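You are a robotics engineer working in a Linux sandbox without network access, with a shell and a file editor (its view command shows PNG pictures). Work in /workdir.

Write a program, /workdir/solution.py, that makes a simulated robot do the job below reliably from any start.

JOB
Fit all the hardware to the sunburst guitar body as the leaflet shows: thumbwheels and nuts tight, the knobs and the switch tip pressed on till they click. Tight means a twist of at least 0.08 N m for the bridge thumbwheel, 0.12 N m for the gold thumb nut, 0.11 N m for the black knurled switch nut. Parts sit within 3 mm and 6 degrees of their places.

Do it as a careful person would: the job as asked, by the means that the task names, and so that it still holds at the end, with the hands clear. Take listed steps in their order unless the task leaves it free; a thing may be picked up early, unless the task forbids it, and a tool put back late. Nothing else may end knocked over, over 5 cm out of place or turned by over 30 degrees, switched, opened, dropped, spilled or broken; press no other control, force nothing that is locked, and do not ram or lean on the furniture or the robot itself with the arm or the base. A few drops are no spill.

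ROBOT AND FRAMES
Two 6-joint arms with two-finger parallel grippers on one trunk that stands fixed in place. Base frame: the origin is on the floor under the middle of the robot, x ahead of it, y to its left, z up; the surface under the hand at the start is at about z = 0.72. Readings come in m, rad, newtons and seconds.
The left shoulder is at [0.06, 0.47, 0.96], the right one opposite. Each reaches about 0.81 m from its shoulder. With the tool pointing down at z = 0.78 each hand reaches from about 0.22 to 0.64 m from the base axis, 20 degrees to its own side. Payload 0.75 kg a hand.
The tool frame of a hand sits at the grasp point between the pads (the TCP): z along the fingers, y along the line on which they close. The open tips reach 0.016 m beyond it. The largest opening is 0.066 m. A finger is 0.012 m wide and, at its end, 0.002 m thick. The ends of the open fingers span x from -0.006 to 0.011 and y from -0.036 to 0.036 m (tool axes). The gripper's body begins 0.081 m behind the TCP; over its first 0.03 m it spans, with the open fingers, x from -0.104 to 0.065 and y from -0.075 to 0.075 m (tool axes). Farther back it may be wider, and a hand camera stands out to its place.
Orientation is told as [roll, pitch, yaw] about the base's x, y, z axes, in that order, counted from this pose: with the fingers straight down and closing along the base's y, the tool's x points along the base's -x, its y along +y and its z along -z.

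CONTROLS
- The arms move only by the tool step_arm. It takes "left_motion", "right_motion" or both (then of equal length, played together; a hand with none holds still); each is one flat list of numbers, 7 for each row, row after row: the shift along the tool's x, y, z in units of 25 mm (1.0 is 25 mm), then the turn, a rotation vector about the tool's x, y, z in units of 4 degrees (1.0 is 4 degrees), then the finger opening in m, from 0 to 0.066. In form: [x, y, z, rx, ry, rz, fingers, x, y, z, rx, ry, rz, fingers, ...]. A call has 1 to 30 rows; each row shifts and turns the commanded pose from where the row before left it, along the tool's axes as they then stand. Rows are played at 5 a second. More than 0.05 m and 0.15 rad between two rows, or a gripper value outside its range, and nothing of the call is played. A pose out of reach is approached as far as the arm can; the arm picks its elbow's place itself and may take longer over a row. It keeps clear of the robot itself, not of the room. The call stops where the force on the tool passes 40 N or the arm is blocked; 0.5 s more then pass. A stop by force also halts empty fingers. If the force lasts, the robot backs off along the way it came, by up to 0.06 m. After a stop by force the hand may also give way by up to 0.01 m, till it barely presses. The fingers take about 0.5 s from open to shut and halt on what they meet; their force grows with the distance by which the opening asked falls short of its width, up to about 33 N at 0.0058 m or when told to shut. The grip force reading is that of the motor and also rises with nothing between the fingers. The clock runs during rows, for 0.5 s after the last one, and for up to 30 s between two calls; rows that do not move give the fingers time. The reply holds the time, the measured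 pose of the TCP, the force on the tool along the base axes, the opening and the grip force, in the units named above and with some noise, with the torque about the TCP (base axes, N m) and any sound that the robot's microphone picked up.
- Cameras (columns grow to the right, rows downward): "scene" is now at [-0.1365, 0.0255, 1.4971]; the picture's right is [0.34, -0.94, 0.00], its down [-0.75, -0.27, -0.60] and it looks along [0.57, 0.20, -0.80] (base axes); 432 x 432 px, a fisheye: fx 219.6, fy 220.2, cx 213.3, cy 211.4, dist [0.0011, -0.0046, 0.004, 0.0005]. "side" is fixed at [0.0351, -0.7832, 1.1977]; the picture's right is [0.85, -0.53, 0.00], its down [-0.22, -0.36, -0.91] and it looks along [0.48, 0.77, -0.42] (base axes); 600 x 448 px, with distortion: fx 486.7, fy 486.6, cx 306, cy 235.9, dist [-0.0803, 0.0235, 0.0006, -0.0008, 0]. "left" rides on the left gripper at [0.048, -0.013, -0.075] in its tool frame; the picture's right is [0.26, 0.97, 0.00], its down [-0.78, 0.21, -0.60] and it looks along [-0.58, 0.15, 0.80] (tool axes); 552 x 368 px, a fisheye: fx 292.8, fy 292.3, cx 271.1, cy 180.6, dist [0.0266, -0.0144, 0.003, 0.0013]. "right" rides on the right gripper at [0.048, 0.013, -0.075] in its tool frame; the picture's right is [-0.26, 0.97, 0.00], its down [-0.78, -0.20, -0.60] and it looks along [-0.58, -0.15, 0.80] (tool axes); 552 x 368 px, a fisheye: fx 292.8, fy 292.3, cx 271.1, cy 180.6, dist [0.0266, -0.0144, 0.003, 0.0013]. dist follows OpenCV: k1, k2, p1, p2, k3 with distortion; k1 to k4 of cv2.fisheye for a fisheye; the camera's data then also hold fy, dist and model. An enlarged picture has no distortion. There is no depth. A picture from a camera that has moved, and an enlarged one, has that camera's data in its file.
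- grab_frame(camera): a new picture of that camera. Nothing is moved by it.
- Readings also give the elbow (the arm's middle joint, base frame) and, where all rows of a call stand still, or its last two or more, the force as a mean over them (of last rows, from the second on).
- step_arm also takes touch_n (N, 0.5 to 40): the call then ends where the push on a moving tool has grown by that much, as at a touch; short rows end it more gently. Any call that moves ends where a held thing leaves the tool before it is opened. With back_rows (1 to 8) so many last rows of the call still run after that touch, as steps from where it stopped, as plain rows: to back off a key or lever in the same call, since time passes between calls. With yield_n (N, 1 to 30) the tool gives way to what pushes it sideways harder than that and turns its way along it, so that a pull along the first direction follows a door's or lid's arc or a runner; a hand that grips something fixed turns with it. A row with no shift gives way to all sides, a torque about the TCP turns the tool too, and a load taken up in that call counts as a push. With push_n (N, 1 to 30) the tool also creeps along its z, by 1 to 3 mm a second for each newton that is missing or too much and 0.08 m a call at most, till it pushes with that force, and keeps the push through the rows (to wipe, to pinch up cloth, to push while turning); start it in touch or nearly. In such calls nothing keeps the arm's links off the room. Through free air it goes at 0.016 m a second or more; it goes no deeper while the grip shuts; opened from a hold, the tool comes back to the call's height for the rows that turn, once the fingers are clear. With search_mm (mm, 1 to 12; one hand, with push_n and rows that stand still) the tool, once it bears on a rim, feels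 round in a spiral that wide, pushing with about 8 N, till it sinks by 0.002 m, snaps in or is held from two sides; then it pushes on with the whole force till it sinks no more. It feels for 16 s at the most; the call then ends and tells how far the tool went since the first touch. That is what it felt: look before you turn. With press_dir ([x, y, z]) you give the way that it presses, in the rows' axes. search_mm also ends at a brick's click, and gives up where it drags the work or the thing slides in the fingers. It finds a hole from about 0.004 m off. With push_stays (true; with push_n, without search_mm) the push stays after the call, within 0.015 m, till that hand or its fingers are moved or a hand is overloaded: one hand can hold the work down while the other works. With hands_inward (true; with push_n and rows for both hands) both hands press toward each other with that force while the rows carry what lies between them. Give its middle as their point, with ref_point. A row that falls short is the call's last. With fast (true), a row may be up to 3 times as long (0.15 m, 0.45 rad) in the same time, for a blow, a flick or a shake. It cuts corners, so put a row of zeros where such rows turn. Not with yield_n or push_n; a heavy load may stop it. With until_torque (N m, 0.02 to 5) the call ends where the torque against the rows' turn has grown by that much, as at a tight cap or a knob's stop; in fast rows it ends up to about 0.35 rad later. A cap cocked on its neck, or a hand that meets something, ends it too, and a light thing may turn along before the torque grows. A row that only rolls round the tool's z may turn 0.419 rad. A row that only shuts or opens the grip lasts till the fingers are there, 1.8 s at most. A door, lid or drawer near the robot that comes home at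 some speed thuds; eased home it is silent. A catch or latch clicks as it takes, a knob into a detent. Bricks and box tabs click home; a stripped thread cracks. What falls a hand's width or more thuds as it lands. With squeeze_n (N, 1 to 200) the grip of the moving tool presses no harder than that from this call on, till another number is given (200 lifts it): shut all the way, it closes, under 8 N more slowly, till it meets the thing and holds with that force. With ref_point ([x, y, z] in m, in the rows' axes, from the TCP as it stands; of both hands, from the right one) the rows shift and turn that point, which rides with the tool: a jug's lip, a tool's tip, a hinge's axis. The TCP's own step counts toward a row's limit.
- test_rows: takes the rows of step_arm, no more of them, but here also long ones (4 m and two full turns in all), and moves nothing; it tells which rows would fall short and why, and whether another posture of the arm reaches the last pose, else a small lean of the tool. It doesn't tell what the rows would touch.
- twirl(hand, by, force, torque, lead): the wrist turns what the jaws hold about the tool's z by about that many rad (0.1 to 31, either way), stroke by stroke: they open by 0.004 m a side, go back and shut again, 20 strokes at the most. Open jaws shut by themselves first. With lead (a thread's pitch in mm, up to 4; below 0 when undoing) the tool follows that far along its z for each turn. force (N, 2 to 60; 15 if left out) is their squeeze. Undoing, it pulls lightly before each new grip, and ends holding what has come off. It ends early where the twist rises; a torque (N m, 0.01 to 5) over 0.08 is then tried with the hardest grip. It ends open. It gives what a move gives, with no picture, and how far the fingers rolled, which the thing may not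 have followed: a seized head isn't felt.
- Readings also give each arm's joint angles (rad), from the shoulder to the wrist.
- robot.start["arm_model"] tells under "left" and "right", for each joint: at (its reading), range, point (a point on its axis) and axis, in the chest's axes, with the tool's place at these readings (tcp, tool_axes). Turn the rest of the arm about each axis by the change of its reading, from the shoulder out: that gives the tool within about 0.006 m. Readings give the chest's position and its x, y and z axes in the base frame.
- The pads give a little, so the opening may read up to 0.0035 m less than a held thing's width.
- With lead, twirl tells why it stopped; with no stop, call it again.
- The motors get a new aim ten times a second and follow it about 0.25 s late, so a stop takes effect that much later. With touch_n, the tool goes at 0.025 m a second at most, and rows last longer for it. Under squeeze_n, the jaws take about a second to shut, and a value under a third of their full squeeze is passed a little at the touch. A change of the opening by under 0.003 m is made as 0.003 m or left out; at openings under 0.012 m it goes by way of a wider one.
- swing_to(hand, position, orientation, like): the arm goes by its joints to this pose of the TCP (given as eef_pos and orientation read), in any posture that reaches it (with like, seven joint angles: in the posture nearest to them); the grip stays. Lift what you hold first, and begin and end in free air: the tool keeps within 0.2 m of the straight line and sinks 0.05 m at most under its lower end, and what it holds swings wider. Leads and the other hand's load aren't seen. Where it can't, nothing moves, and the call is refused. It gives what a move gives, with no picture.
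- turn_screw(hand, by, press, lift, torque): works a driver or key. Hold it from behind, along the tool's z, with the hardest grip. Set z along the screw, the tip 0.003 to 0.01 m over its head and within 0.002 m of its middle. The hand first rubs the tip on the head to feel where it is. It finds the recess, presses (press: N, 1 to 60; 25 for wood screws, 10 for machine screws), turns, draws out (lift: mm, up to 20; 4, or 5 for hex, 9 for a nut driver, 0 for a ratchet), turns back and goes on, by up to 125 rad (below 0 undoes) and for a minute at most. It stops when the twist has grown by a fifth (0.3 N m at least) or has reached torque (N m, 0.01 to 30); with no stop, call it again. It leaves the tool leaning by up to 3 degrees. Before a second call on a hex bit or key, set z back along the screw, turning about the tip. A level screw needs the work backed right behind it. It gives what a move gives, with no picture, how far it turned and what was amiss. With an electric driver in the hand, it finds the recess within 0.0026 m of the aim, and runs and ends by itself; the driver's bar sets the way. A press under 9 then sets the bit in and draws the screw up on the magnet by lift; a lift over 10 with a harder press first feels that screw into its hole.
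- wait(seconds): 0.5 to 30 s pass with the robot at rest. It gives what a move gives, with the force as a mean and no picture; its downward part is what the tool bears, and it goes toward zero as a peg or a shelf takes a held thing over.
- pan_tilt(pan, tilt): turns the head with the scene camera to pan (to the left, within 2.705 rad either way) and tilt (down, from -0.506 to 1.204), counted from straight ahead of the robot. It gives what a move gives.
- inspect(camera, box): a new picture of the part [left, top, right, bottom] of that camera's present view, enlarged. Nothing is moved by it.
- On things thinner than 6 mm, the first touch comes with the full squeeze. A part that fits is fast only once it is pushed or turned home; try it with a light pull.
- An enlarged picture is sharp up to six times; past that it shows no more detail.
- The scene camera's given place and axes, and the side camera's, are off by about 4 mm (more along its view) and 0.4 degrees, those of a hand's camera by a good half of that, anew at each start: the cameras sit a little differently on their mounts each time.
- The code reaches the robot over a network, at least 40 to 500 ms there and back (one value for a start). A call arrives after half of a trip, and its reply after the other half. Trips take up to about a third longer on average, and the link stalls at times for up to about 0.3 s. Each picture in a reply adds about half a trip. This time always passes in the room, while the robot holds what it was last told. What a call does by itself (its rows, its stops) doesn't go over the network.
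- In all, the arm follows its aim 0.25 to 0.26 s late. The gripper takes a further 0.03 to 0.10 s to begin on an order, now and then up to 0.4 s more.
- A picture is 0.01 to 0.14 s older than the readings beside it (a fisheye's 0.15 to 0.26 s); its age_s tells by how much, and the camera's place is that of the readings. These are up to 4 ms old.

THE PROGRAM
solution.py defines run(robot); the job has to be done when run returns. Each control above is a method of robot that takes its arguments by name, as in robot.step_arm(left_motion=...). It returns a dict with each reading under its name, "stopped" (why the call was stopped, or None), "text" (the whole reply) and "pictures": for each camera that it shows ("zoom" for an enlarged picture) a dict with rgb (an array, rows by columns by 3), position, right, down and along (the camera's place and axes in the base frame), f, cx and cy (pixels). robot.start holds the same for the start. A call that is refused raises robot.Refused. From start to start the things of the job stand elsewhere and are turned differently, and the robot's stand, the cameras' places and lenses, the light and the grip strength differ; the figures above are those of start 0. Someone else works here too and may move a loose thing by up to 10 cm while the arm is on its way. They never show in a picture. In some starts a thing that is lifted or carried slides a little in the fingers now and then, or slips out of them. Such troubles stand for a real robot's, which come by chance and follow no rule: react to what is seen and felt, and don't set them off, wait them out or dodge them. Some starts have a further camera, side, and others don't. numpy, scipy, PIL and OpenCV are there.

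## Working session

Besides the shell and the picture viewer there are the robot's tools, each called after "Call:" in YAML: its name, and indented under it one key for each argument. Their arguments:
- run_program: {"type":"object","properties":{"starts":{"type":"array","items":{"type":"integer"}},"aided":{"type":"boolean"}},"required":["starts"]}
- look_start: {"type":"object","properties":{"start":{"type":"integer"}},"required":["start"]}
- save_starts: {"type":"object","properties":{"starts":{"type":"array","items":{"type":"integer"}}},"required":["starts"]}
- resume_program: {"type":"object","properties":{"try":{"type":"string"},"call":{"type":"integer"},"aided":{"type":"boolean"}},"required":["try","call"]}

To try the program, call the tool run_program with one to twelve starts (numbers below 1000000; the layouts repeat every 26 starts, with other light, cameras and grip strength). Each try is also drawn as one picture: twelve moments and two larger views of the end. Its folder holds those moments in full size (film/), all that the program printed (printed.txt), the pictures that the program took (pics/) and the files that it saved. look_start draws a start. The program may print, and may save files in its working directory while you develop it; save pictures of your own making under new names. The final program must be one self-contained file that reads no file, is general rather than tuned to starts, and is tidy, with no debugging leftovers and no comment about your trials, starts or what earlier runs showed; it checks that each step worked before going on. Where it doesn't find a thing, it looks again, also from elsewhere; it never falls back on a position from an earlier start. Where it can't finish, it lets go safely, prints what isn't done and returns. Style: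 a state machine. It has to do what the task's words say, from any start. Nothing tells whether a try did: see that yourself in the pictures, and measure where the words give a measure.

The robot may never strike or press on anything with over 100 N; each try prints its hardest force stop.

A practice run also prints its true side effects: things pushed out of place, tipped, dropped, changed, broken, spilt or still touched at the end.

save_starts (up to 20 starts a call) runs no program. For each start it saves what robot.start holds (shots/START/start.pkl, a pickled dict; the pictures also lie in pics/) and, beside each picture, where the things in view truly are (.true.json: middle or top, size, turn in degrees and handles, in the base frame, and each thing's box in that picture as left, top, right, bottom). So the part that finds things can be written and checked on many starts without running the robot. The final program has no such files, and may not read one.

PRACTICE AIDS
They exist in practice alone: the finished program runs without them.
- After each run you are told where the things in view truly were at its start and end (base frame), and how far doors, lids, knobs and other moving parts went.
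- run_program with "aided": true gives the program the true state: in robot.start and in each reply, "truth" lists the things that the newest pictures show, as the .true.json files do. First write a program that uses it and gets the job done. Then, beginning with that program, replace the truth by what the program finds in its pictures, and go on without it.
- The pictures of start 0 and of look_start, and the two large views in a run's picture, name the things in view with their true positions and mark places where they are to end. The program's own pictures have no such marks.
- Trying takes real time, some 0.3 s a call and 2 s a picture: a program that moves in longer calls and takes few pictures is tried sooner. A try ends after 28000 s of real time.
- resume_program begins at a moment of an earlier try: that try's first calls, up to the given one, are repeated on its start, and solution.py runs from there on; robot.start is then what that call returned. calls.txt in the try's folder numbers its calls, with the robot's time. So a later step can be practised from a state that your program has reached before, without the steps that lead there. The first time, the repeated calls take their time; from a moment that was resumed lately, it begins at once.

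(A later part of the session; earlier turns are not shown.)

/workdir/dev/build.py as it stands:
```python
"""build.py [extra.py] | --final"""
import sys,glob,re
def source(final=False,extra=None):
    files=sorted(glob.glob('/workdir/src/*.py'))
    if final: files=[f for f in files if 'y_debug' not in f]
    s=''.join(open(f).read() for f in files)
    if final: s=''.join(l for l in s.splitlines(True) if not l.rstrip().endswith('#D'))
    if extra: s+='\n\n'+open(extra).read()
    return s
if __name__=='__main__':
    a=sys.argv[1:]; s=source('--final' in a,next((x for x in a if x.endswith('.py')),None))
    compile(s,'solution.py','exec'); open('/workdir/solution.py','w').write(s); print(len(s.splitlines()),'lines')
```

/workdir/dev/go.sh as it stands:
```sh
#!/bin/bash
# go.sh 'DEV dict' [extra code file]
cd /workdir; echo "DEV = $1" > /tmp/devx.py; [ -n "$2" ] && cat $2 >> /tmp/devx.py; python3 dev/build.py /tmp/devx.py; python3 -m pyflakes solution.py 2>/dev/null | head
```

```bash
cd /workdir; cat src/k_handle.py
```

```text
# ---------------------------------------------------------------- handling

CLEARANCE = 0.042
HELD = (spread(0.08, 0.15), spread(np.array([1.5, 0.4, 1.5]), np.array([1.5, 5, 1.5])),
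        spread(np.array([4, 0.6, 4]), np.array([3, 14, 3])))
SEATED = (spread(0.1, 0.1), spread(np.array([0.7, 0.7, 3]), 2), spread(4, 8))


def travel(arm, goal, opening=None):
    """Goes to a pose by way of a height at which the hand and its load clear everything."""
    world, here = arm.world, arm.tool()
    way = apart(here, goal)
    if np.linalg.norm(way[:2]) > 0.02 or np.linalg.norm(way[3:]) > 0.25:
        points = np.vstack([finger_points(60), HAND_CORNERS] + [
            carry(part.local, part.kind.corners) for part in world.parts if part.parent == arm.side])
        up, over = (raised(T, max(0.0, world.body()[2, 3] + CLEARANCE - carry(T, points)[:, 2].min())) for T in (here, goal))
        path = arm.line(up) if up[2, 3] > here[2, 3] + 2 * MM else []
        arm.play(path + arm.sweep(raised(over, 8 * MM), up), opening)
    arm.go(goal, 0.02, opening=opening, rest=1)


def rise(arm):
    arm.go(raised(arm.tool(), HOVER), 0.012, rest=1)


def lifts(arm):
    """Raises a held part; tells whether it came along, and comes back if it is held fast."""
    low = arm.tool()
    rise(arm)
    if arm.tool()[2, 3] > low[2, 3] + HOVER / 2:
        return True
    arm.play([arm.joints_for(low)], rest=1, touching=True)
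    return False


def close_up(arm, points):
    return arm.picture(zoom_box(arm.world, arm.side, arm.tool() @ arm.world.lens(arm.side), points, 110, 1.25))


def look(arm, points=None, jumps=()):
    """Takes a picture, enlarged round the points if there are any, and updates the world from it."""
    return arm.world.take_in(arm.picture() if points is None else close_up(arm, points), jumps)


def around(world, part, *points):
    """The corners of a part, and some room round further points."""
    return np.vstack([carry(world.pose_of(part), part.kind.corners)] + [ball(point, 0.02) for point in points])


def vantage(arm, point, distance, bearing):
    """A pose from which a hand's camera sees a point between the fingers: steeply, and about along a bearing."""
    lens = arm.world.mount[arm.side][:3, 3]
    back = shift(*-(lens + distance * unit(np.array([-0.36, -lens[1] / 0.091, 1]))))
    turns, tilts = np.mgrid[-180:180:15, -17:44:12].reshape(2, -1)
    poses = np.array([hand_pose(point, bearing + turn * DEG, tilt * DEG) for turn, tilt in zip(turns, tilts)]) @ back
    costs = 0.3 * posture_costs(arm, poses) + ((tilts + 17) / 20) ** 2 + (turns / 70) ** 2
    room = Room(arm.world, point)
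    return next((poses[i] for i in np.argsort(costs) if costs[i] + room.cost(arm, poses[i], OPEN) < BLOCKED), None)


def take_tile(arm, T, point):
    """Goes to a pose and takes an enlarged picture round a point, to search for parts in."""
    world = arm.world
    travel(arm, T, OPEN)
    look(arm)
    view = arm.picture(zoom_box(world, arm.side, arm.tool() @ world.lens(arm.side), [point], 240))
    trace("TAG", view.number, "tile", point * 1e3)  #D
    world.take_in(view)
    return Tile(world, view)


def aligned(kind, T, like):
    """The pose T of a part, turned as near to another pose as its symmetry allows."""
    if kind.reversible and T[:3, 2] @ like[:3, 2] < 0:
        T = T @ kind.over
    turn = heading(inv(T) @ like)
    return T @ pose(rot_z(turn if kind.round else math.pi * round(turn / math.pi)))


def see_lying(world, view, part):
    """Fits a loose part to a close-up, about where it lay and either way round; gives the quality of the fit."""
    kind, fits = part.kind, []
    world.take_in(view)
    x, cov = world.x, world.cov
    for handicap, local in ((0, part.local), (0 if kind.reversible else 0.1, part.local @ kind.over)):
        off_level = abs(kind.leans - lean(local)).min()
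        if not fits or fits[0][0] < 0.75 and off_level < 10 * DEG:
            world.x, world.cov, part.local = x, cov.copy(), local
            world.track(part, at_rest(local, 2.5, 4))
            jumps = [at_rest(local, sideways, turn) + spread(0.3, 0.2 if off_level < 5 * DEG else 3)
                     for sideways, turn in ((0.1, 0.1), (3, 5), (9, 18))]
            seen = world.follow(world.part_sight(view), jumps)
            trace("LYING", kind.name, part.parent, handicap, seen, part.quality, apart(local, part.local) * 1e3)  #D
            fits.append((seen * part.quality - handicap, world.x, world.cov, part.local))
    quality, world.x, world.cov, part.local = max(fits, key=lambda fit: fit[0])
    show([world.part_sight(view)], world.x, kind.name)  #D
    return quality


def see_held(arm, part, *points):
    if not look(arm, around(arm.world, part, *points), HELD):
        raise Mishap("the part is not seen in the fingers")
    note_status(arm.world, part)  #D


def close_in(arm, part, goal):
    """Lowers the open fingers round a part, to the pose that goal() gives, looking on the way."""
    for height, slack in ((9, 2.0), (0, 1.4), (0, 1.4), (0, 1.4)):
        arm.settle(raised(goal(), height * MM), slack * MM)
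        look(arm, around(arm.world, part), SEATED[:2])
        trace("grasp miss", apart(goal(), arm.tool())[:3] * 1e3)  #D
        if arm.misses(goal()) < (4.5 if arm.leans else 1.8) * MM:
            return
    if arm.misses(goal()) > 3 * MM:
        raise Mishap("the fingers do not get round the part")


def take_hold(arm, part, grasp, skew):
    """Shuts the fingers on a part, which squares it to their faces, and follows it in the hand from then on."""
    world, kind, tool = arm.world, part.kind, pose(rot_z(skew)) @ grasp.tool
    if kind.height < 3 * MM:
        arm.go(raised(arm.tool(), -2.5 * MM), 0.0015, rest=1, touching=True)
    miss = apart(np.eye(4), inv(arm.tool()) @ aligned(kind, world.pose_of(part), arm.tool() @ inv(tool)) @ tool)
    arm.close_on(skewed_width(kind, skew) if skew else grasp.width, min(grasp.width, kind.grip_width))
    skews = np.linspace(0, skew, 12)
    tool = pose(rot_z(np.interp(arm.gap + MM, skewed_width(kind, skews), skews))) @ grasp.tool
    part.parent, part.local = arm.side, nudge(miss * (1, 0, 1, 0, 1, 0)) @ inv(tool)
    world.track(part, spread(np.array([0.8, 0.5, 0.8]), np.array([1.5, 2.5, 8 if skew else 1.5])))


def set_down(arm, part, parent, hold):
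    """Sets a held part down in the pose of a hold, and lets go."""
    world = arm.world

    def goal(height):
        T = world.frame(parent) @ hold.pose @ inv(part.local)
        tips = carry(T, finger_points(round(hold.gap / MM)))
        return raised(T, max(height, (world.support(tips) - tips[:, 2]).max()))

    travel(arm, goal(HOVER))
    look(arm)
    arm.go(goal(7 * MM), 0.01, rest=1)
    look(arm, None, HELD)
    arm.go(goal(0.0), 0.004, rest=1, touching=True)
    part.parent, part.local, world.tracked = parent, hold.pose, None
    arm.let_go(hold.gap)
    if lean(hold.pose) > 0.3 and not part.kind.round:
        arm.go(arm.tool() @ shift(z=-15 * MM), 0.003, rest=1, touching=True)
        part.local = pose(rot_z(math.atan2(hold.pose[1, 0], hold.pose[0, 0])), (*hold.pose[:2, 3], 0))
    rise(arm)


def wiggle(arm, start, radius, depth):
    """Joint angles that circle ever wider round a pose of the tool, come back to the middle and sink."""
    shares = np.linspace(0, 1, 12)[1:]
    radii = radius * np.minimum(1, 0.35 + 1.7 * shares)
    circle = [shift(r * math.cos(14.3 * s), r * math.sin(14.3 * s), -MM * s) for r, s in zip(radii, shares)]
    return [arm.joints_for(T @ start) for T in circle + [shift(z=-z) for z in np.linspace(MM, depth, 3)]]


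def tap(arm, step, goal, attempt):
    """Lowers a held part a little way onto its seat; goal(z) is the tool's pose for the part at a height."""
    arm.go(goal(step.entry + 2.5 * MM), 0.003, rest=1)
    if step.shallow:
        arm.go(goal(step.release - MM), 0.0015, rest=1, touching=True)
    elif step.snug:
        shove = [arm.pushing(goal(step.entry - 0.5 * i * MM), 1.5 * i) for i in (1, 2, 3)]
        arm.play(arm.line(goal(step.entry), 0.0015) + shove, rest=2, touching=True)
    elif attempt % 2:
        touch = goal(step.entry - 1.5 * MM)
        arm.play(arm.line(touch, 0.0015) + wiggle(arm, touch, 1.6 * MM, 2.5 * MM), rest=1, touching=True)
    else:
        arm.go(goal(step.entry - (3 + 0.1 * attempt) * MM), 0.0015, rest=1, touching=True)


def insert(arm, part, step, turn):
    """Feeds a held part onto its seat, by taps that are each checked, and slides it down as far as it goes freely.

    A snug part would topple if it were let go there, so it is pressed home at once.
    """
    world, axis = arm.world, part.local[:3, 2]
    goal = lambda z: world.body() @ step.place(z, turn) @ inv(part.local)

    def see():
        """The part's height, and how far it is off its seat."""
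        look(arm)
        see_held(arm, part, step.seat(world))
        if axis @ part.local[:3, 2] < math.cos(8 * DEG):
            raise Mishap("the part has turned in the fingers")
        T = inv(world.body()) @ world.pose_of(part)
        return T[2, 3], step.offset(T)

    def approach():
        see()
        arm.settle(goal(step.entry + 19 * MM), 2.5 * MM)
        arm.go(goal(step.entry + 6 * MM), 0.008, rest=1)
        see()

    aside = world.body()[:3, 1] * -math.copysign(step.aside, goal(0)[:3, 0] @ world.body()[:3, 1])
    travel(arm, shift(*aside) @ goal(step.entry + 20 * MM))
    approach()
    for attempt in range(7 if step.snug else 12):
        aim = shift(*rot_z(2.4 * attempt)[0] * (attempt > 3) * MM)
        try:
            tap(arm, step, lambda z: aim @ goal(z), attempt)
        except Mishap:
            if not (step.pitch and arm.holds()):
                raise
        z, offset = see()
        if step.takes(z, offset, attempt):
            if not step.snug:
                break
            arm.press(9)
            if not arm.clicked and step.final + MM < see()[0] < step.release - 0.5 * MM:
                press(arm, step)
        if arm.clicked:
            return
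        if arm.adrift or z < step.entry - 5 * MM:
            rise(arm)
            approach()
    else:
        raise Mishap("the part does not find its seat")
    for depth in ((step.entry + step.release) / 2 - 2 * MM, step.release - 0.5 * MM, step.release - 2 * MM):
        if z > step.release + MM and not step.shallow:
            arm.go(goal(depth), 0.003, rest=1, touching=True)
            z, offset = see()
    if offset > 2.8 * MM and not arm.clicked:
        raise Mishap("the part has gone down beside its seat")


def press(arm, step):
    """Pushes a part down ever harder, until it clicks or the fingers slide past it."""
    lowest = arm.tool()[2, 3] - (step.release - step.final) - 3 * MM
    for force in (14, 18) if step.snug else (14, 18, 23, 28):
        if not arm.clicked and arm.tool()[2, 3] > lowest:
            arm.press(force)


class Thread:
    """How far a nut has been screwed down: the turns made, the last heights seen, and the signs that it is tight."""

    def __init__(self, step):
        self.step, self.turns, self.strain, self.sightings = step, 0.0, 0.0, [(step.release, 0.0)] * 2

    def counted(self):
        return max(self.step.release - self.step.pitch * self.turns, self.step.final)

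    def height(self, limit=0.7 * MM):
        """The height by the count of turns, corrected within a limit by what was seen."""
        return max(self.counted() + np.clip(np.median(self.sightings, 0)[1], -limit, limit), self.step.final)

    def spun_to(self, z):
        """Takes note of a nut that has spun far down by itself."""
        if z < self.counted() - 3 * MM:
            self.turns = (self.step.release - z - MM) / self.step.pitch

    def sighted(self, z):
        self.sightings = self.sightings[-2:] + [(z, z - self.counted())]

    def stroked(self, angle, end):
        """Counts a stroke that ended "stiff", "free", or with the nut "lost" from the fingers.

        Past the end of the thread, the fingers slip round a tight nut or work their way off it.
        """
        self.turns += angle / (2 * math.pi)
        if end == "stiff":
            self.strain += 1 if self.turns > self.step.turns - 1 else 0.3
        elif self.turns > self.step.turns + 0.2:
            self.strain += 0.5 if end == "lost" else 0.2 * (self.strain >= 1)

    def caught(self):
        return self.strain >= 1 or np.median(self.sightings, 0)[0] < self.step.release - 0.7 * MM

    def tight(self):
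        return self.strain >= 3 or self.caught() and self.turns > 2 * self.step.turns + 3

    def idles(self):
        return not self.caught() and self.turns > self.step.turns + 2


def arc(arm, step, tool, bearings, heights, pace=8 * DEG):
    """Joint angles that take a grasp round a seat's axis, between two bearings and two heights."""
    rows = max(1, math.ceil(abs(bearings[1] - bearings[0]) / pace))
    return [arm.joints_for(arm.world.body() @ step.place(z, bearing) @ tool)
            for bearing, z in np.linspace(*np.array([bearings, heights]).T, rows + 1)[1:]]


def stroke(arm, thread, tool, bearings):
    """Turns the gripped nut from one bearing to the other, or until it goes stiff; gives the bearing reached."""
    step, middle, end = thread.step, sum(bearings) / 2, "lost"
    z = thread.height() - (0.3 if thread.caught() else 1.5) * MM
    lower = max(z + step.pitch * (bearings[1] - bearings[0]) / (2 * math.pi), step.final - MM)
    try:
        stiff = arm.play(arc(arm, step, tool, bearings, (z, lower)), touching=True, until_torque=step.twist)
        end = "stiff" if stiff else "free"
    finally:
        reached = middle + wrap(heading(inv(arm.world.body()) @ arm.tool() @ inv(tool)) - middle)
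        thread.stroked(bearings[0] - reached, end)
        trace("STROKE", (bearings[0] - reached) / DEG, "of", (bearings[0] - bearings[1]) / DEG, end, "turns %.2f" % thread.turns, "strain", thread.strain, "z %.2f" % (thread.height() / MM), "seen", np.array(thread.sightings)[:, 0] / MM)  #D
    return reached


def see_seated(arm, part, step, jumps):
    """Looks at the body, then closely at a part on its seat; tells whether the part is seen."""
    look(arm)
    arm.world.track(part, spread(np.array([0.12, 0.12, 1.5]), 0.7))
    return look(arm, around(arm.world, part, step.seat(arm.world)), jumps)


def screw_down(arm, part, thread, hold):
    """Turns a gripped nut, by strokes that get shorter toward the end, until it is tight or proves to idle."""
    world, step, tool, (first, last) = arm.world, thread.step, hold.grasp.tool, hold.bearings
    upright, start, looked = bool(tool[2, 2] < -0.98), first, (thread.turns, first)

    def span():
        free = max((step.turns - 0.4 - thread.turns) * 360, 100 if upright else 55)
        return min(first - last, (40 if thread.strain >= 1 else free) * DEG)

    while True:
        reached = stroke(arm, thread, tool, (start, start - span()))
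        arm.let_go(hold.gap)
        if thread.tight() or thread.idles():
            return
        start = (first + last + span()) / 2
        back = arc(arm, step, tool, (reached, start), (thread.height(),) * 2, (18 if upright else 8) * DEG)
        arm.play(back, rest=1, fast=upright)
        if thread.turns > looked[0] + 0.33 or abs(start - looked[1]) > 20 * DEG:
            part.local, looked = step.place(thread.height(math.inf)), (thread.turns, start)
            world.loosen("body", (0.3 * MM, 0.3 * MM, 0.1 * DEG))
            if see_seated(arm, part, step, SEATED[:1]) and part.quality > 0.45:
                thread.sighted(part.local[2, 3])
            trace("NUT", (part.local[:3, 3] - (*step.at, 0)) * 1e3, "q", part.quality)  #D
        arm.settle(world.body() @ step.place(thread.height(), start) @ tool, 1.6 * MM, 0.003)
        arm.close_on(hold.grasp.width)
```

```bash
cd /workdir; cat src/j_plan.py
```

```text
# ---------------------------------------------------------------- planning grasps

REACH, HOVER, STOP_COST, BLOCKED = 0.598, 0.03, 3.0, 20.0
JOINT_MARGINS = np.array([0.1, 0.025, 0.05, 0.1, 0.1, 0.1])
TILTS = np.array([0, 8, 15, 22, 28, 34, 40, 46, 52, -10, -20, -28, -35]) * DEG
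SIDE_TILTS = np.r_[48, 55, 61, 75:150:7.5, -45:-150:-7.5] * DEG
SKEWS = (0, -16, 16, -30, 30, -45, 45, -58, 58)
HAND_BODY = Shape()
HAND_BODY.solid(box_core(86, 75, (-18, 0)), 0, -125, -76)
HAND_CORNERS = np.array([(x, y, z) for x in np.linspace(-104, 68, 5) for y in (-75, 0, 75) for z in (-76, -125)]) * MM
HAND_OUTLINE = np.array([(x, side * y, z) for side in (-1, 1) for x, y, z in (
    (-60, 76, -76), (66, 76, -76), (-114, 72, -115), (40, 72, -115), (-55, 0, -190), (55, 0, -190),
    (-39, 39, -190), (39, 39, -190), (0, 55, -190), (3, 36, 16))]) * MM


@functools.lru_cache(maxsize=80)
def finger_points(gap):
    """Points on the fingers, their tips a gap (mm) apart."""
    sections, points = np.array(FINGER)[::-1], []
    for z in (16, 13, 10, 6, 1, -5, -13, -24, -33, -42, -60):
        low, high, inner, outer = (np.interp(z, sections[:, 0], column) for column in sections[:, 1:].T)
        for y in (inner, outer) if z < 16 else (outer,):
            points += [(x, side * (y + gap / 2), z) for side in (-1, 1)
                       for x in np.linspace(low, high, 4 if z > 0 else 6)]
    return np.array(points) * MM


class Grasp:
    """A way to hold a part: the tool's pose in the part's frame, the width between the fingers, a handicap.

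    Only an exact grasp serves to fit the part. One that squares may be made askew: the fingers turn the part.
    """

    def __init__(self, tool, width, handicap=0.0, exact=True, squares=False):
        self.tool, self.width, self.handicap, self.exact, self.squares = tool, width, handicap, exact, squares


def skewed_width(kind, skew):
    return kind.grip_width / np.cos(skew) + 12 * MM * abs(np.tan(skew))


@functools.lru_cache(maxsize=None)
def grasps_of(kind):
    """Grasps from above; for a long part also off its middle, for one that can lie also from the side."""
    grasps, width = [], kind.grip_width
    for tilt in TILTS:
        x, beyond = 3.2 + 5 * np.clip(tilt / (38 * DEG), -1, 1), max(0, tilt / DEG - 38) / 10
        corner = max((8.2 - x) * math.sin(tilt), (x + 1.8) * math.sin(-tilt))
        tool = hand_pose((beyond * MM, 0, kind.grip_low + corner * MM), 0, tilt) @ shift(-x * MM, 0, -16 * MM)
        grasps.append(Grasp(tool, width, exact=tilt > -15 * DEG or not kind.slender, squares=not kind.round))
        for along in () if kind.round else (-12, 12, -23):
            grasps.append(Grasp(shift(along * MM) @ tool, width, abs(along) / 12, abs(along) < 15))
        for side in (-1, 1) if kind.name == "pickup ring" and tilt > 10 * DEG else ():
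            grasps.append(Grasp(pose(rot_z(side * math.pi / 2), (40.1 * MM, 0, 0)) @ tool, 8.4 * MM, 2, False))
    return grasps + (side_grasps if kind.round else flank_grasps)(kind) * (len(kind.leans) > 1)


def side_grasps(kind):
    """Grasps on a round part that may lie on its side: across it at any slant, or by its ends."""
    grasps, width = [], kind.grip_width
    for tilt in SIDE_TILTS:
        depth = min(kind.half[0] - 1.5 * MM, 5.5 * MM) - 5 * MM * abs(math.cos(tilt))
        exact = abs(tilt) < 70 * DEG and not kind.slender
        height = kind.grip_low + 5 * MM * abs(math.sin(tilt)) if abs(tilt) < 70 * DEG else min(kind.height / 2, 8.5 * MM)
        tool = hand_pose((depth * np.sign(tilt), 0, height), 0, tilt) @ shift(-3.2 * MM, 0, -16 * MM)
        grasps.append(Grasp(tool, width, 0.3, exact))
    for depth, spin, handicap in ((min(kind.half[0] - 1.5 * MM, 5.5 * MM), 0, 2), (2 * MM, -0.7, 3), (2 * MM, 0.7, 3),
                                  (6.5 * MM - kind.half[0], 0, 4)):
        tool = pose(rot_z(spin)) @ hand_pose((depth, 0, kind.height / 2), 0, math.pi / 2)
        grasps += [Grasp(tool @ pose(rot_z(side * math.pi / 2)) @ shift(-3.2 * MM, 0, -16 * MM), kind.height, handicap, False)
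                   for side in (-1, 1)]
    return grasps


def flank_grasps(kind):
    """Grasps on the top and the bottom of a long part that lies on its side."""
    side = pose(rot((-math.pi / 2, 0, 0)), kind.middle)
    return [Grasp(side @ hand_pose((0, 0, height * MM), bearing, tilt) @ shift(-3.2 * MM, 0, -16 * MM), kind.height, handicap, False)
            for height, handicap in ((-1.5, 0), (1, 2)) for bearing in (0, math.pi) for tilt in np.array([0, 15, 30, -15, -30]) * DEG]


def pushers_of(kind):
    """Ways of resting the fingertips, a little apart and leaning sideways, astride the top of a part."""
    return [Grasp(hand_pose((-2.4 * MM * math.sin(tilt), 0, kind.height - (5 - 3.9 * math.cos(tilt)) * MM), 0, tilt)
                  @ pose(rot_z(side * math.pi / 2)) @ shift(-3.2 * MM, 0, -16 * MM), 0.0)
            for tilt in TILTS[:8] for side in (-1, 1)]


def spins(kind, T, picking):
    """The poses of a part that look alike or, if picking, lie askew to those; their slopes and their skews."""
    if not kind.round:
        turns, skews = np.array([(turn, skew * DEG) for turn in (0, math.pi) for skew in SKEWS
                                 if not skew or picking and lean(T) < 0.6]).T
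        return np.array([T @ pose(rot_z(turn)) for turn in turns + skews]), 0 * skews, skews
    level = math.atan2(T[2, 1], T[2, 0])
    poses = np.array([T @ pose(rot_z(level + turn * DEG)) for turn in range(0, 360, 15)])
    poses = poses[abs(poses[:, 2, 1]) < 0.28]
    return poses, abs(poses[:, 2, 1]), np.zeros(len(poses))


def posture_costs(arm, T):
    """How awkward poses of the tool are for an arm; infinite where they are out of its reach."""
    chain, joints = arm.chain, arm.joints_for(T)
    stretch = np.maximum(chain.stretch(T), chain.stretch(raised(T, HOVER)))
    spare = (np.minimum(joints - chain.range[:, 0], chain.range[:, 1] - joints) / JOINT_MARGINS).min(-1)
    tilt = np.arccos(np.clip(-T[..., 2, 2], -1, 1)) / DEG
    unsteady = 0.25 / (1 - (np.minimum(stretch, REACH) / (chain.upper + chain.fore)) ** 2)
    cost = (tilt / 25) ** 2 + 0.1 * joints[..., 5] ** 2 + np.maximum(0, unsteady - 1.25) + np.maximum(0, 3 - spare)
    return np.where((0.2 < stretch) & (stretch < REACH) & (spare > 1) & (joints[..., 4] > 0.3) & (tilt < 64), cost, np.inf)


def elbow_room(arm, T):
    """How much nearer to its own body the robot would let a pose of the tool come."""
    read = arm.chain.forward(arm.joints_for(T))
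    points = carry(read, HAND_OUTLINE)
    return (points[points[:, 2] < 0.88, 0] - 0.16).min(initial=read[0, 3] - arm.chain.hand * read[0, 2] - 0.18)


class Room:
    """What a hand has to keep clear of near a point."""

    def __init__(self, world, point, but=None):
        self.world, self.things, rim = world, Solids(), np.pad(BODY_OUTLINE * MM, ((0, 0), (0, 1)))
        points = [carry(world.body(), np.vstack([world.fittings.edges[::12, :3], rim]))]
        if np.linalg.norm(point - world.body()[:3, 3]) < 0.3:
            self.things.add(world.fittings.solids, world.body())
        for part in world.parts:
            T = world.pose_of(part)
            if part is not but:
                points.append(carry(T, part.kind.skin[::12]))
                if np.linalg.norm(T[:3, 3] - point) < 0.07 + part.kind.radius:
                    self.things.add([part.kind.hull], T)
        self.points = np.vstack(points)
        self.bulk = Solids().add(HAND_BODY.solids, np.eye(4))

    def cost(self, arm, T, gap):
        """Nothing where the hand has plenty of room, much where it touches a thing, infinite where it cannot be.

        A pose like one in which something went wrong costs more, so that the next try is made in another way.
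        """
        fingers, corners = carry(T, finger_points(round(gap / MM))), carry(T, HAND_CORNERS)
        points = np.vstack([fingers, corners])
        heights = points[:, 2] - self.world.support(points, 1)
        brushes = heights.min() < 0.2 * MM
        x, _, z = carry(inv(self.world.board()), points).T
        spare = elbow_room(arm, T) / MM if T[0, 3] < 0.42 else math.inf
        if (brushes and (points[:, 2] - self.world.support(points, -2)).min() < -1.5 * MM
                or (x - 0.4 * z).max() > LEAFLET_FOOT or spare < 0):
            return math.inf
        bulk = min(heights[len(fingers):].min(), self.bulk.distance(carry(inv(T), self.points)).min()) / MM
        room = self.things.distance(fingers).min() / MM
        snags = sum(math.exp(-np.square(apart(T, snag) / np.repeat((0.04, 0.45), 3)).sum()) for snag in self.world.snags)
        cramped = (max(0, 5 - room) ** 2 + max(0, 12 - bulk)) / 8 + max(0, 25 - spare) ** 2 / 25 + min(2.5 * snags, 8)
        return cramped + BLOCKED * ((room < 0.3) + 0.5 * brushes + 2 * (bulk < 0))


class Hold:
    """An arm's grasp on a part in one pose: its cost, the fingers' opening, their skew, and the ends of a stroke."""

    def __init__(self, cost=math.inf, arm=None, grasp=None, pose=None, gap=None, skew=0.0, bearings=None):
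        self.cost, self.arm, self.grasp, self.pose = cost, arm, grasp, pose
        self.gap, self.skew, self.bearings = gap, skew, bearings


class Stop:
    """A pose in which a part lies or is to lie, in the frame of the board or the body."""

    def __init__(self, world, part, parent, local, step=None):
        self.world, self.kind, self.parent, self.local, self.step = world, part.kind, parent, local, step
        self.room, self.to_go = Room(world, self.pose()[:3, 3], part), 0.0 if step else math.inf

    def pose(self):
        return self.world.frame(self.parent) @ self.local

    def holds(self, arm, grasps, picking=False):
        """The best hold on the part here for each grasp, with its pose in the same frame as this stop's."""
        poses, slopes, skews = spins(self.kind, self.pose(), picking)
        costs = posture_costs(arm, poses @ np.array([grasp.tool for grasp in grasps])[:, None])
        holds = []
        for grasp, row in zip(grasps, (2 if self.step else 1) * costs + 8 * slopes + 6 * abs(skews)):
            row[(skews != 0) & (not grasp.squares)] = math.inf
            if self.step and not grasp.exact or row.min() == math.inf:
                holds.append(Hold())
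            elif self.step and self.step.pitch:
                holds.append(self.stroke(arm, grasp))
            else:
                holds.append(self.hold(arm, grasp, poses, skews, row))
        return holds

    def hold(self, arm, grasp, poses, skews, costs):
        best = Hold()
        for i in np.argsort(costs):
            width = skewed_width(self.kind, skews[i]) if skews[i] else grasp.width
            for rank, spare in enumerate((6,) if self.step else (12, 7)):
                gap = min(width + spare * MM, OPEN)
                if costs[i] + 0.8 * rank < best.cost - 0.05 and gap > width + 5 * MM:
                    cost = costs[i] + 0.8 * rank + self.room.cost(arm, poses[i] @ grasp.tool, gap)
                    if cost < best.cost:
                        best = Hold(cost, arm, grasp, inv(self.world.frame(self.parent)) @ poses[i], gap, skews[i])
        return best

    def stroke(self, arm, grasp):
        """The hold at the start of the best stroke by which a grasp can tighten the part: long, but not awkward."""
        bearings, gap = np.arange(360, -360, -6) * DEG, grasp.width + 8 * MM
        tools = self.world.body() @ np.array([pose(rot_z(bearing), self.local[:3, 3]) for bearing in bearings[:60]]) @ grasp.tool
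        costs = np.tile([cost + (self.room.cost(arm, T, gap) if cost < math.inf else 0)
                         for T, cost in zip(tools, posture_costs(arm, tools))], 2)
        best, run = [], []
        for i, cost in enumerate(costs):
            run = run + [i] if cost < BLOCKED else []
            best = max(best, run, key=len)
        if len(best) < 5:
            return Hold()
        price = lambda run: 0.9 * costs[run].mean() + 0.6 * costs[run].max() + 0.3 * self.step.turns * 60 / (len(run) - 1)
        best = min((best[trim:len(best) - trim] for trim in range(max(0, len(best) - 48) // 2, (len(best) - 3) // 2)), key=price)
        first, last = bearings[best[0]], bearings[best[-1]]
        return Hold(price(best), arm, grasp, pose(rot_z(first), self.local[:3, 3]), gap, 0.0, (first, last))


def free_places(world, part, parent, points, poses, count):
    """Stops for a part at the first few points, well apart, where one of its poses finds level and empty ground."""
    kind, frame, stops, used = part.kind, world.frame(parent), [], []
    taken = Solids().add(world.fittings.solids, world.body())
    for other in world.parts:
        if other is not part:
            taken.add([other.kind.hull], world.pose_of(other))
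    hole = carry(world.body(), np.r_[JACK_HOLE, 0] * MM)
    footprint = outline(box_core(*(kind.half - kind.half[1]) / MM), kind.radius / MM if kind.round else kind.half[1] / MM, 6)
    footprint = np.c_[np.vstack([footprint[:, :2], (0, 0)]), np.ones(len(footprint) + 1)] * MM
    for point in points:
        if len(used) < count and all(np.linalg.norm(point - other) > 0.03 for other in used):
            before = len(stops)
            for turn, leaning in poses:
                spots = carry(frame @ pose(rot_z(turn), point), footprint)
                middle = spots[-1] + (spots - spots[-1]) * (1.0 if kind.round else 0.7)
                level = min(world.support(middle + step).min() for step in ball(np.zeros(3), 8 * MM)) > frame[2, 3] - MM
                if level and taken.distance(spots).min() > 13 * MM and np.linalg.norm(spots - hole, axis=1).min() > 15 * MM:
                    stops.append(Stop(world, part, parent, resting(kind, point, turn, leaning)))
            used += [point] * (len(stops) > before)
    return stops


class Route:
    """The ways of bringing a part to its place: straight, or by setting it down for another hand or grasp."""

    def __init__(self, world, arms, part, step):
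        self.world, self.arms, self.part, self.grasps = world, arms, part, grasps_of(part.kind)
        self.goal = Stop(world, part, "body", step.place(step.release), step)
        self.stops, self.table = [self.goal], {}

    def costs(self, arm, stop, picking=False):
        """For each grasp, the cost of setting the part down at a stop, or of picking it up there."""
        key = arm, stop, picking and not self.part.kind.round
        if key not in self.table:
            self.table[key] = np.array([hold.cost for hold in stop.holds(arm, self.grasps, picking)])
        return self.table[key]

    def onward(self, arm, but=None):
        """For each grasp, the cost from holding the part in it to having it fitted."""
        costs = [self.costs(arm, stop) + stop.to_go for stop in self.stops if stop is not but]
        return np.min(costs, 0) + [grasp.handicap for grasp in self.grasps]

    def add_stops(self):
        """Adds places on the body that both arms reach, and places on the board in front of the nearer arm.

        A long part that lies on its side is let go on its edge, tipped so far that it falls upright.
        """
        world, kind, T = self.world, self.part.kind, self.world.pose_of(self.part)
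        away = lambda parent, grid, arm: np.linalg.norm((carry(world.frame(parent), grid) - arm.chain.shoulder)[:, :2], axis=1)
        upright = [(turn * DEG, 0.0) for turn in ((0,) if kind.round else (0, 20, -20, 40, -40, 65, -65, 90))]
        grid = np.mgrid[-150:151:10, -200:201:10, 0:1].reshape(3, -1).T * MM
        grid = grid[depth_in_body(grid[:, :2] / MM) > 22]
        on_body = grid[np.argsort(np.max([away("body", grid, arm) for arm in self.arms], 0))]
        self.stops += free_places(world, self.part, "body", on_body, upright, 4)
        arm = min(self.arms, key=lambda arm: abs(arm.chain.shoulder[1] - T[1, 3]))
        grid = np.mgrid[-150:151:12, 270:431:12, 0:1].reshape(3, -1).T * (MM, math.copysign(MM, arm.chain.shoulder[1]), 0)
        grid = grid[np.argsort(abs(away("board", grid, arm) - 0.4) + 0.5 * abs(abs(grid[:, 1]) - 0.35))]
        lying = [(turn * DEG, kind.leans[1]) for turn in range(0, 360, 60) if lean(T) > 0.8 and kind.round and len(kind.leans) > 1]
        self.stops += free_places(world, self.part, "board", grid, upright + lying, 2)
        for stop in self.stops[1:] * 3:
            stop.to_go = STOP_COST + min((self.onward(arm, stop) + self.costs(arm, stop, True)).min() for arm in self.arms)
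        if lean(T) > 0.8 and not kind.round:
            tipped = [(turn * DEG, min(math.atan2(kind.half[1], kind.middle[2]) - 3 * DEG, 45 * DEG)) for turn in range(0, 360, 30)]
            for stop in free_places(world, self.part, "board", grid, tipped, 2) + free_places(world, self.part, "body", on_body, tipped, 4):
                stop.to_go = STOP_COST + 4 * (stop.parent == "body")
                self.stops.append(stop)

    def first_hold(self):
        """The hold by which to pick the part up, or None."""
        start = Stop(self.world, self.part, self.part.parent, self.part.local)
        holds = [hold for arm in self.arms for hold in start.holds(arm, self.grasps, True)]
        total = lambda: np.concatenate([self.onward(arm) for arm in self.arms]) + [hold.cost for hold in holds]
        if total().min() > STOP_COST + 2 and len(self.stops) == 1:
            self.add_stops()
        self.cost = total().min()  #D
        return holds[total().argmin()] if total().min() < math.inf else None

    def next_stop(self, arm, grasp, set_down=False):
        """Where an arm that has the part in a grasp should take it, and the hold there; None if there is nowhere."""
        if len(self.stops) == 1 and (set_down or self.goal.holds(arm, [grasp])[0].cost > BLOCKED):
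            self.add_stops()
        ways = [(stop, stop.holds(arm, [grasp])[0]) for stop in self.stops[set_down:]]
        ways = [(stop, hold) for stop, hold in ways if hold.cost < math.inf]
        return min(ways, key=lambda way: way[1].cost + min(way[0].to_go, 1e3), default=None)
```

```bash
cd /workdir; cat src/g_arm.py src/y_debug.py
```

```text
# ---------------------------------------------------------------- arms

SIDES = ("left", "right")
DOWN = np.diag([-1.0, 1.0, -1.0])
OPEN = 0.066
JOINT_STIFFNESS = np.array([43, 265, 227, 10.4, 37, 10.4])


def tool_reading(reply, side):
    roll, pitch, yaw = reply[side + "_orientation"]
    return pose(rot_z(yaw) @ rot_y(pitch) @ rot((roll, 0, 0)) @ DOWN, reply[side + "_eef_pos"])


def hand_pose(point, bearing, tilt=0.0):
    """The tool at a point, its camera looking along a bearing, its fingers leaning that way by tilt."""
    return pose(rot_z(bearing) @ rot_y(-tilt) @ DOWN, point)


class Arm:
    """One arm. Each joint trails its command by a bias, which is learnt, and by up to its friction band."""

    def __init__(self, robot, world, side):
        self.robot, self.world, self.side, self.chain = robot, world, side, world.chain[side]
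        self.joints = self.command = self.chain.inverse(tool_reading(robot.start, side))
        self.bias, self.bias_doubt, self.adrift, self.pushes = np.zeros(6), 9.0, False, False
        self.opening, self.load, self.clicked = OPEN, None, False
        self.note(robot.start)

    def note(self, reply):
        joints = self.chain.inverse(tool_reading(reply, self.side))
        self.world.moved(self.side, joints - self.joints)
        self.bias_doubt += 6 * min(0.5, abs(joints - self.joints).max())
        self.joints = self.world.joints[self.side] = joints
        self.gap, self.leans = reply[self.side + "_finger_gap"], abs(reply[self.side + "_contact_force"][2]) > 8
        self.listen(reply)
        self.force = np.array(reply[self.side + "_contact_force"])  #D
        self.moment = np.array(reply[self.side + "_moment"])  #D

    def listen(self, reply):
        """A push fit snaps as it goes home, and pops as it comes off."""
        for line in reply["text"].splitlines():
            if line.startswith("heard"):
                self.clicked = "pop" not in line and (self.clicked or "snap" in line or "click" in line)

    def tool(self):
        return self.world.tool(self.side, self.joints)

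    def joints_for(self, T):
        return self.chain.inverse(T) - self.world.offsets(self.side)

    def bearing(self, point):
        return math.atan2(point[1] - self.chain.shoulder[1], point[0] - self.chain.shoulder[0])

    def pushing(self, T, force):
        """The joint angles to aim at so that fingertips that are held fast at a pose push straight down."""
        joints, height = self.joints_for(T), lambda q: carry(self.chain.forward(q), np.array([3, 0, 14]) * MM)[2]
        levers = np.array([height(joints + step) - height(joints) for step in np.eye(6) * 1e-4]) / 1e-4
        return joints - force * levers / JOINT_STIFFNESS

    def row(self, a, b):
        """The shift and the turn, in the units of a row, from one command to the next."""
        step = inv(self.chain.forward(a)) @ self.chain.forward(b)
        return np.r_[step[:3, 3] / 0.025, rotvec(step) / (4 * DEG)]

    def commands(self, path, longest):
        """Commands that lead the joints through a path, each joint pressed to the edge of its friction band."""
        commands, joints = [self.command], self.joints
        lag = self.command - self.bias - joints
        for goal in path:
            reach, change = math.hypot(*self.chain.wrist(self.chain.forward(goal))[:2]), goal - joints
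            band = np.array([2.2, 30 * reach, 6.4, 2.8, 3.7, 2.6]) * 1e-3
            lag, joints = np.clip(lag + band * change * abs(change) / 0.6e-3 ** 2, -band, band), goal
            ahead = goal + self.bias + lag
            length = np.linalg.norm(self.row(commands[-1], ahead).reshape(2, 3), axis=1).max()
            commands += list(np.linspace(commands[-1], ahead, 2 + int(length / longest))[1:])
        return commands[1:]

    def send(self, commands, **options):
        """Runs one call through some commands; gives the reason why it was stopped, if it was."""
        rows = [round(float(value), 5) for a, b in zip([self.command] + commands, commands)
                for value in (*self.row(a, b), self.opening)]
        try:
            reply = self.robot.step_arm(**{self.side + "_motion": rows}, **options)
        except self.robot.Refused as refusal:
            raise Mishap(str(refusal)) from refusal
        self.note(reply)
        self.reply = reply  #D
        self.command = self.joints if reply["stopped"] else commands[-1]
        self.bias_doubt += 2 * bool(reply["stopped"])
        return reply["stopped"]

    def press(self, force):
        """Pushes straight down, giving way sideways, until the next move. That leaves the command adrift."""
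        down, self.pushes = [float(value) for value in -self.chain.forward(self.joints)[2, :3]], force > 1
        stopped = self.send([self.command] * (25 if self.pushes else 15), push_n=force, yield_n=1, press_dir=down)
        note_play(self, self.reply, [], True, {"push": force})  #D
        self.command, self.adrift = self.joints + (0 if stopped else self.bias), True
        if stopped and not self.clicked:
            raise Mishap(stopped)

    def play(self, path, opening=None, rest=0, touching=False, **options):
        """Runs a path of joint angles; tells whether it was ended by the torque that the options name.

        Unless the hand ends touching something, what it misses the path's end by tells the bias or the command.
        """
        if self.pushes:
            self.press(1)
        self.opening = self.opening if opening is None else min(opening, OPEN)
        commands = self.commands(path, 5.7 if options.get("fast") else 1.95)
        commands += [commands[-1] if commands else self.command] * rest
        for first in range(0, len(commands), 30):
            stopped = self.send(commands[first:first + 30], **options)
            note_play(self, self.reply, path, touching, options)  #D
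            if stopped and "until_torque" in options and "torque" in stopped:
                return True
            if stopped:
                raise Mishap(stopped)
        if self.adrift and not touching:
            self.command, self.adrift = self.command + self.joints - path[-1], False
        elif not touching and not self.leans:
            gain = (self.bias_doubt + 0.1) / (self.bias_doubt + 1.1)
            self.bias, self.bias_doubt = self.bias + gain * (path[-1] - self.joints), gain
        if self.load and not self.holds():
            raise Mishap("the part has left the fingers")
        return False

    def holds(self):
        return self.load and self.gap > self.load - 4.5 * MM

    def close_on(self, width, least=None):
        """Shuts the fingers, and checks that they hold something of about that width."""
        self.play([], 0.0, rest=2, touching=True)
        if not (least or width) - 4.5 * MM < self.gap < width + 2.5 * MM:
            raise Mishap("the fingers closed on %.0f mm, not on %.0f mm" % (self.gap / MM, width / MM))
        self.load, self.bias_doubt = least or width, self.bias_doubt + 0.5

    def let_go(self, opening):
        self.load = None
        self.play([], opening, rest=1, touching=True)

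    @staticmethod
    def shares(a, b, pace):
        """How far along a move each row gets; the last rows are shorter."""
        d = apart(a, b)
        count = max(np.linalg.norm(d[:3]) / pace, np.linalg.norm(d[3:]) / min(0.11, 4 * pace), 1)
        steps = np.ones(math.ceil(count))
        if count > 1.5:
            steps = np.r_[0.5, steps[1:], 0.5, 0.2]
        return np.cumsum(steps) / steps.sum()

    def line(self, goal, pace=0.03, start=None):
        """Joint angles along a straight move of the true tool."""
        start = self.tool() if start is None else start
        return [self.joints_for(between(start, goal, share)) for share in self.shares(start, goal, pace)]

    def sweep(self, goal, start=None):
        """Joint angles along a move by the joints that neither sinks nor swings out far ahead."""
        start = self.tool() if start is None else start
        a, b = self.chain.inverse(start), self.chain.inverse(goal)
        fine = [self.chain.forward(a + (b - a) * share) for share in np.linspace(0, 1, 9)]
        steps = np.array([apart(p, q) for p, q in zip(fine, fine[1:])])
        count = 8 * max(np.linalg.norm(steps[:, :3], axis=1).max() / 0.034, np.linalg.norm(steps[:, 3:], axis=1).max() / 0.115)
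        path = []
        for share in self.shares(shift(), shift(count * 0.03), 0.03):
            T = self.chain.forward(a + (b - a) * share)
            T[2, 3] = max(T[2, 3], start[2, 3] + share * (goal[2, 3] - start[2, 3]))
            T[0, 3] = np.clip(T[0, 3], min(start[0, 3], goal[0, 3]), max(start[0, 3], goal[0, 3], 0.5))
            path.append(self.joints_for(T))
        return path

    def go(self, goal, pace=0.03, **options):
        return self.play(self.line(goal, pace), **options)

    def settle(self, goal, slack, pace=0.008):
        """Goes to a pose until the readings lie within a slack of it, or the fingertips rest on something close to it."""
        for attempt in range(10):
            before = self.tool()
            if self.misses(goal) < slack * (1 + 0.15 * attempt) or attempt and self.leans:
                break
            self.go(goal, pace, rest=1)
            stuck = attempt and np.linalg.norm(apart(before, self.tool())[:3]) < 1.2 * MM
            if (stuck or self.leans) and self.misses(goal) > 5 * MM:
                raise Mishap("the hand is held up")

    def misses(self, goal):
        return np.linalg.norm(apart(goal, self.tool())[:5] * (1, 1, 1.4, 0.03, 0.03))

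    def picture(self, box=None):
        reply = self.robot.grab_frame(camera=self.side) if box is None else self.robot.inspect(camera=self.side, box=box)
        self.listen(reply)
        view = self.world.view(next(iter(reply["pictures"].values())), self.side, self.gap)
        keep_picture(view, self.world)  #D
        return view
import pickle, time, os
np.set_printoptions(precision=1, suppress=True, linewidth=220)
_log = [None]
def _fmt(v):
    if isinstance(v, (float, np.floating)): return "%.3g" % v if abs(v) < 100 else "%.0f" % v
    if isinstance(v, (list, tuple)): return "(" + " ".join(_fmt(u) for u in v) + ")"
    return str(v)
def trace(*a):
    if _log[0] is None: _log[0] = open("log.txt", "a", buffering=1)
    print(*[_fmt(v) for v in a], file=_log[0])
_KNOWN = ("clock", "left_", "right_", "chest", "head pan")
def extra(reply):
    return " | ".join(l for l in reply["text"].split("\n") if l.strip() and not l.startswith(_KNOWN) and "joints allow" not in l and not l.startswith(("stops so far", "stopped")))
_count = [0]
def keep_picture(view, world, tag=""):
    _count[0] += 1; view.number = _count[0]
    trace("picture", view.number, view.camera, float(view.focus[0]), tag)
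    os.makedirs("v", exist_ok=True)
    d = {k: v for k, v in view.__dict__.items() if k not in ("smooth", "maps", "rgb")}
    d["png"] = cv2.imencode(".png", view.rgb, [cv2.IMWRITE_PNG_COMPRESSION, 1])[1]
    d["all_joints"] = dict(world.joints); d["tracked"] = world.parts.index(world.tracked) if world.tracked in world.parts else None
    parts = [{k: (v.name if k == "kind" else v) for k, v in p.__dict__.items() if k != "find"} for p in world.parts]
    pickle.dump((d, world.x, world.cov, world.mount, None, parts, tag), open("v/%04d.pkl" % view.number, "wb"))
def overlay(sights, x, scale=1):
    im = np.ascontiguousarray(sights[0].view.rgb.copy())
    im = (255 * (im / 255.) ** .75).astype(np.uint8)
    if scale != 1: im = cv2.resize(im, None, fx=scale, fy=scale, interpolation=cv2.INTER_CUBIC)
    for s in sights:
        uv = s.edges(s.place(x))[1]
        for u in (uv + .5) * scale - .5: cv2.circle(im, tuple(int(round(c * 8)) for c in u), 6, (0, 255, 0), -1, cv2.LINE_AA, 3)
    return im
def show(sights, x, tag=""):
    if not sights: return
    im = overlay(sights, x); n = getattr(sights[0].view, "number", 0)
    cv2.putText(im, "%d %s %s" % (n, tag, " ".join("%.2f" % s.match for s in sights)), (3, 14), 0, .5, (0, 255, 255), 1)
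    os.makedirs("o", exist_ok=True); cv2.imwrite("o/%04d_%s.jpg" % (n, tag.replace(" ", "_")), im[..., ::-1], [cv2.IMWRITE_JPEG_QUALITY, 88])
def note_update(world, sights, doubt, x):
    s = sights[0]; a, b = s.place(world.x), s.place(x); c = inv(a)[:3, :3]
    p = getattr(s, "pivot", a[:3, 3]); moved = carry(b @ inv(a), p) - p
    names = {id(world.body_shape): "body", id(world.board_shape): "board", id(world.fittings): "fit", id(world.hardware): "hw"}
    trace("  update", getattr(s.view, "number", 0), "doubt", doubt, " ".join("%s %.2f/%d" % (names.get(id(t.shape), "part"), t.match, t.length) for t in sights), "by", c @ moved * 1e3, rotvec(inv(a) @ b) / DEG)
def experiment():
    return int(os.getcwd().rsplit("start", 1)[1])
def note_play(arm, reply, path, touching, options):
    n = len(path)
    if time.time() - _t0 > CAP: raise TimeUp()
    trace(arm.side[0].upper(), "t", reply["clock"], "rows", n, "touch" if touching else "miss", apart(arm.world.tool(arm.side, path[-1]), arm.tool()) * 1e3 if n else "", "F", arm.force, "Mz %.2f" % arm.moment[2], "gap", arm.gap * 1e3, "grip", reply[arm.side + "_grip_force"], (reply["stopped"] or "")[:150], options or "", extra(reply))
import traceback
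GROUPS = {"A": ("thumbwheel", "bridge"), "B": ("tailpiece", "thumb nut"), "C": ("black pickup", "copper coil", "cream pickup", "pickup ring", "coil cover"),
          "D": ("amber knob", "black knob", "jack"), "E": ("washer", "switch nut", "switch tip")}
def dev_steps(steps):
    want = DEV.get(experiment())
    if want is None: return steps
    if isinstance(want, str): return [s for s in steps if any(s.kind.name in GROUPS[g] for g in want)]
    return [steps[i] for i in want]
def dev_go_on(job):
    job.tries = 0
    if job.part and job.part.parent in SIDES: job.world.parts.remove(job.part)
    return job.step is not None
_t0 = time.time()
def note_state(job, state):
    trace("STATE", state.name, job.step.kind.name if job.step else "", "tries", job.tries, "real", time.time() - _t0, "cpu", time.process_time(), "pic", _count[0])
def note_mishap(job, state, mishap):
    trace("MISHAP", state.name, mishap)
    if not isinstance(mishap, Mishap): traceback.print_exc(); trace(traceback.format_exc())
def note_status(world, part):
    T = inv(world.body()) @ world.pose_of(part); at = min((s.at for s in STEPS if s.kind is part.kind), key=lambda a: np.linalg.norm(a - T[:2, 3]))
    trace("STATUS xyz", (T[:3, 3] - (*at, 0)) * 1e3, "axis", T[:2, 2] / DEG, "yaw", wrap(heading(T), math.pi) / DEG, "q", part.quality)
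def note_stock(world):
    trace("STOCK", len(world.parts), "; ".join("%s %s %s %d q%.2f" % (p.kind.name, p.parent[:3], np.round(p.local[:3, 3] * 1e3).astype(int), lean(p.local) / DEG, p.find.quality) for p in world.loose() if p.find.quality < 0.62 or lean(p.local) > 0.1 or p.parent == "body"))
def note_plan(job):
    h = job.hold
    if not h: return trace("PLAN none", job.part.local[:3, 3] * 1e3)
    trace("PLAN", job.part.kind.name, h.arm.side, "from", job.part.parent, job.part.local[:3, 3] * 1e3, "lean", lean(job.part.local) / DEG, "cost", h.cost, getattr(job.route, "cost", 0), "tilt", math.acos(-h.grasp.tool[2, 2]) / DEG, "exact", h.grasp.exact, "skew", h.skew / DEG, "gap", h.gap * 1e3, "arc", 0 if h.bearings is None else (h.bearings[0] - h.bearings[1]) / DEG)
def note_check(job, seen):
    T = job.part.local
    trace("CHECK", job.step.kind.name, "seen", seen, "q", job.part.quality, "xyz", (T[:3, 3] - (*job.step.at, 0)) * 1e3, "axis", T[:2, 2] / DEG, "yaw", wrap(heading(T), math.pi) / DEG, "fastened", job.fastened())
DEV = {}
CAP = 1e9
class TimeUp(BaseException): pass
def run(robot):
    try: Job(robot).run()
    except TimeUp: print("time up")
def note_picture(arm, part):
    if SHOTS: arm.picture(zoom_box(arm.world, arm.side, arm.tool() @ arm.world.lens(arm.side), around(arm.world, part), 110, 1.25))
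SHOTS = False
```

```bash
cd /workdir; echo "CAP=15000" > /tmp/x.py; dev/go.sh '{}' /tmp/x.py; tail -8 solution.py; cp -r src /workdir/dev/src_033
```

```text
2789 lines
    except TimeUp: print("time up")
def note_picture(arm, part):
    if SHOTS: arm.picture(zoom_box(arm.world, arm.side, arm.tool() @ arm.world.lens(arm.side), around(arm.world, part), 110, 1.25))
SHOTS = False


DEV = {}
CAP=15000
```

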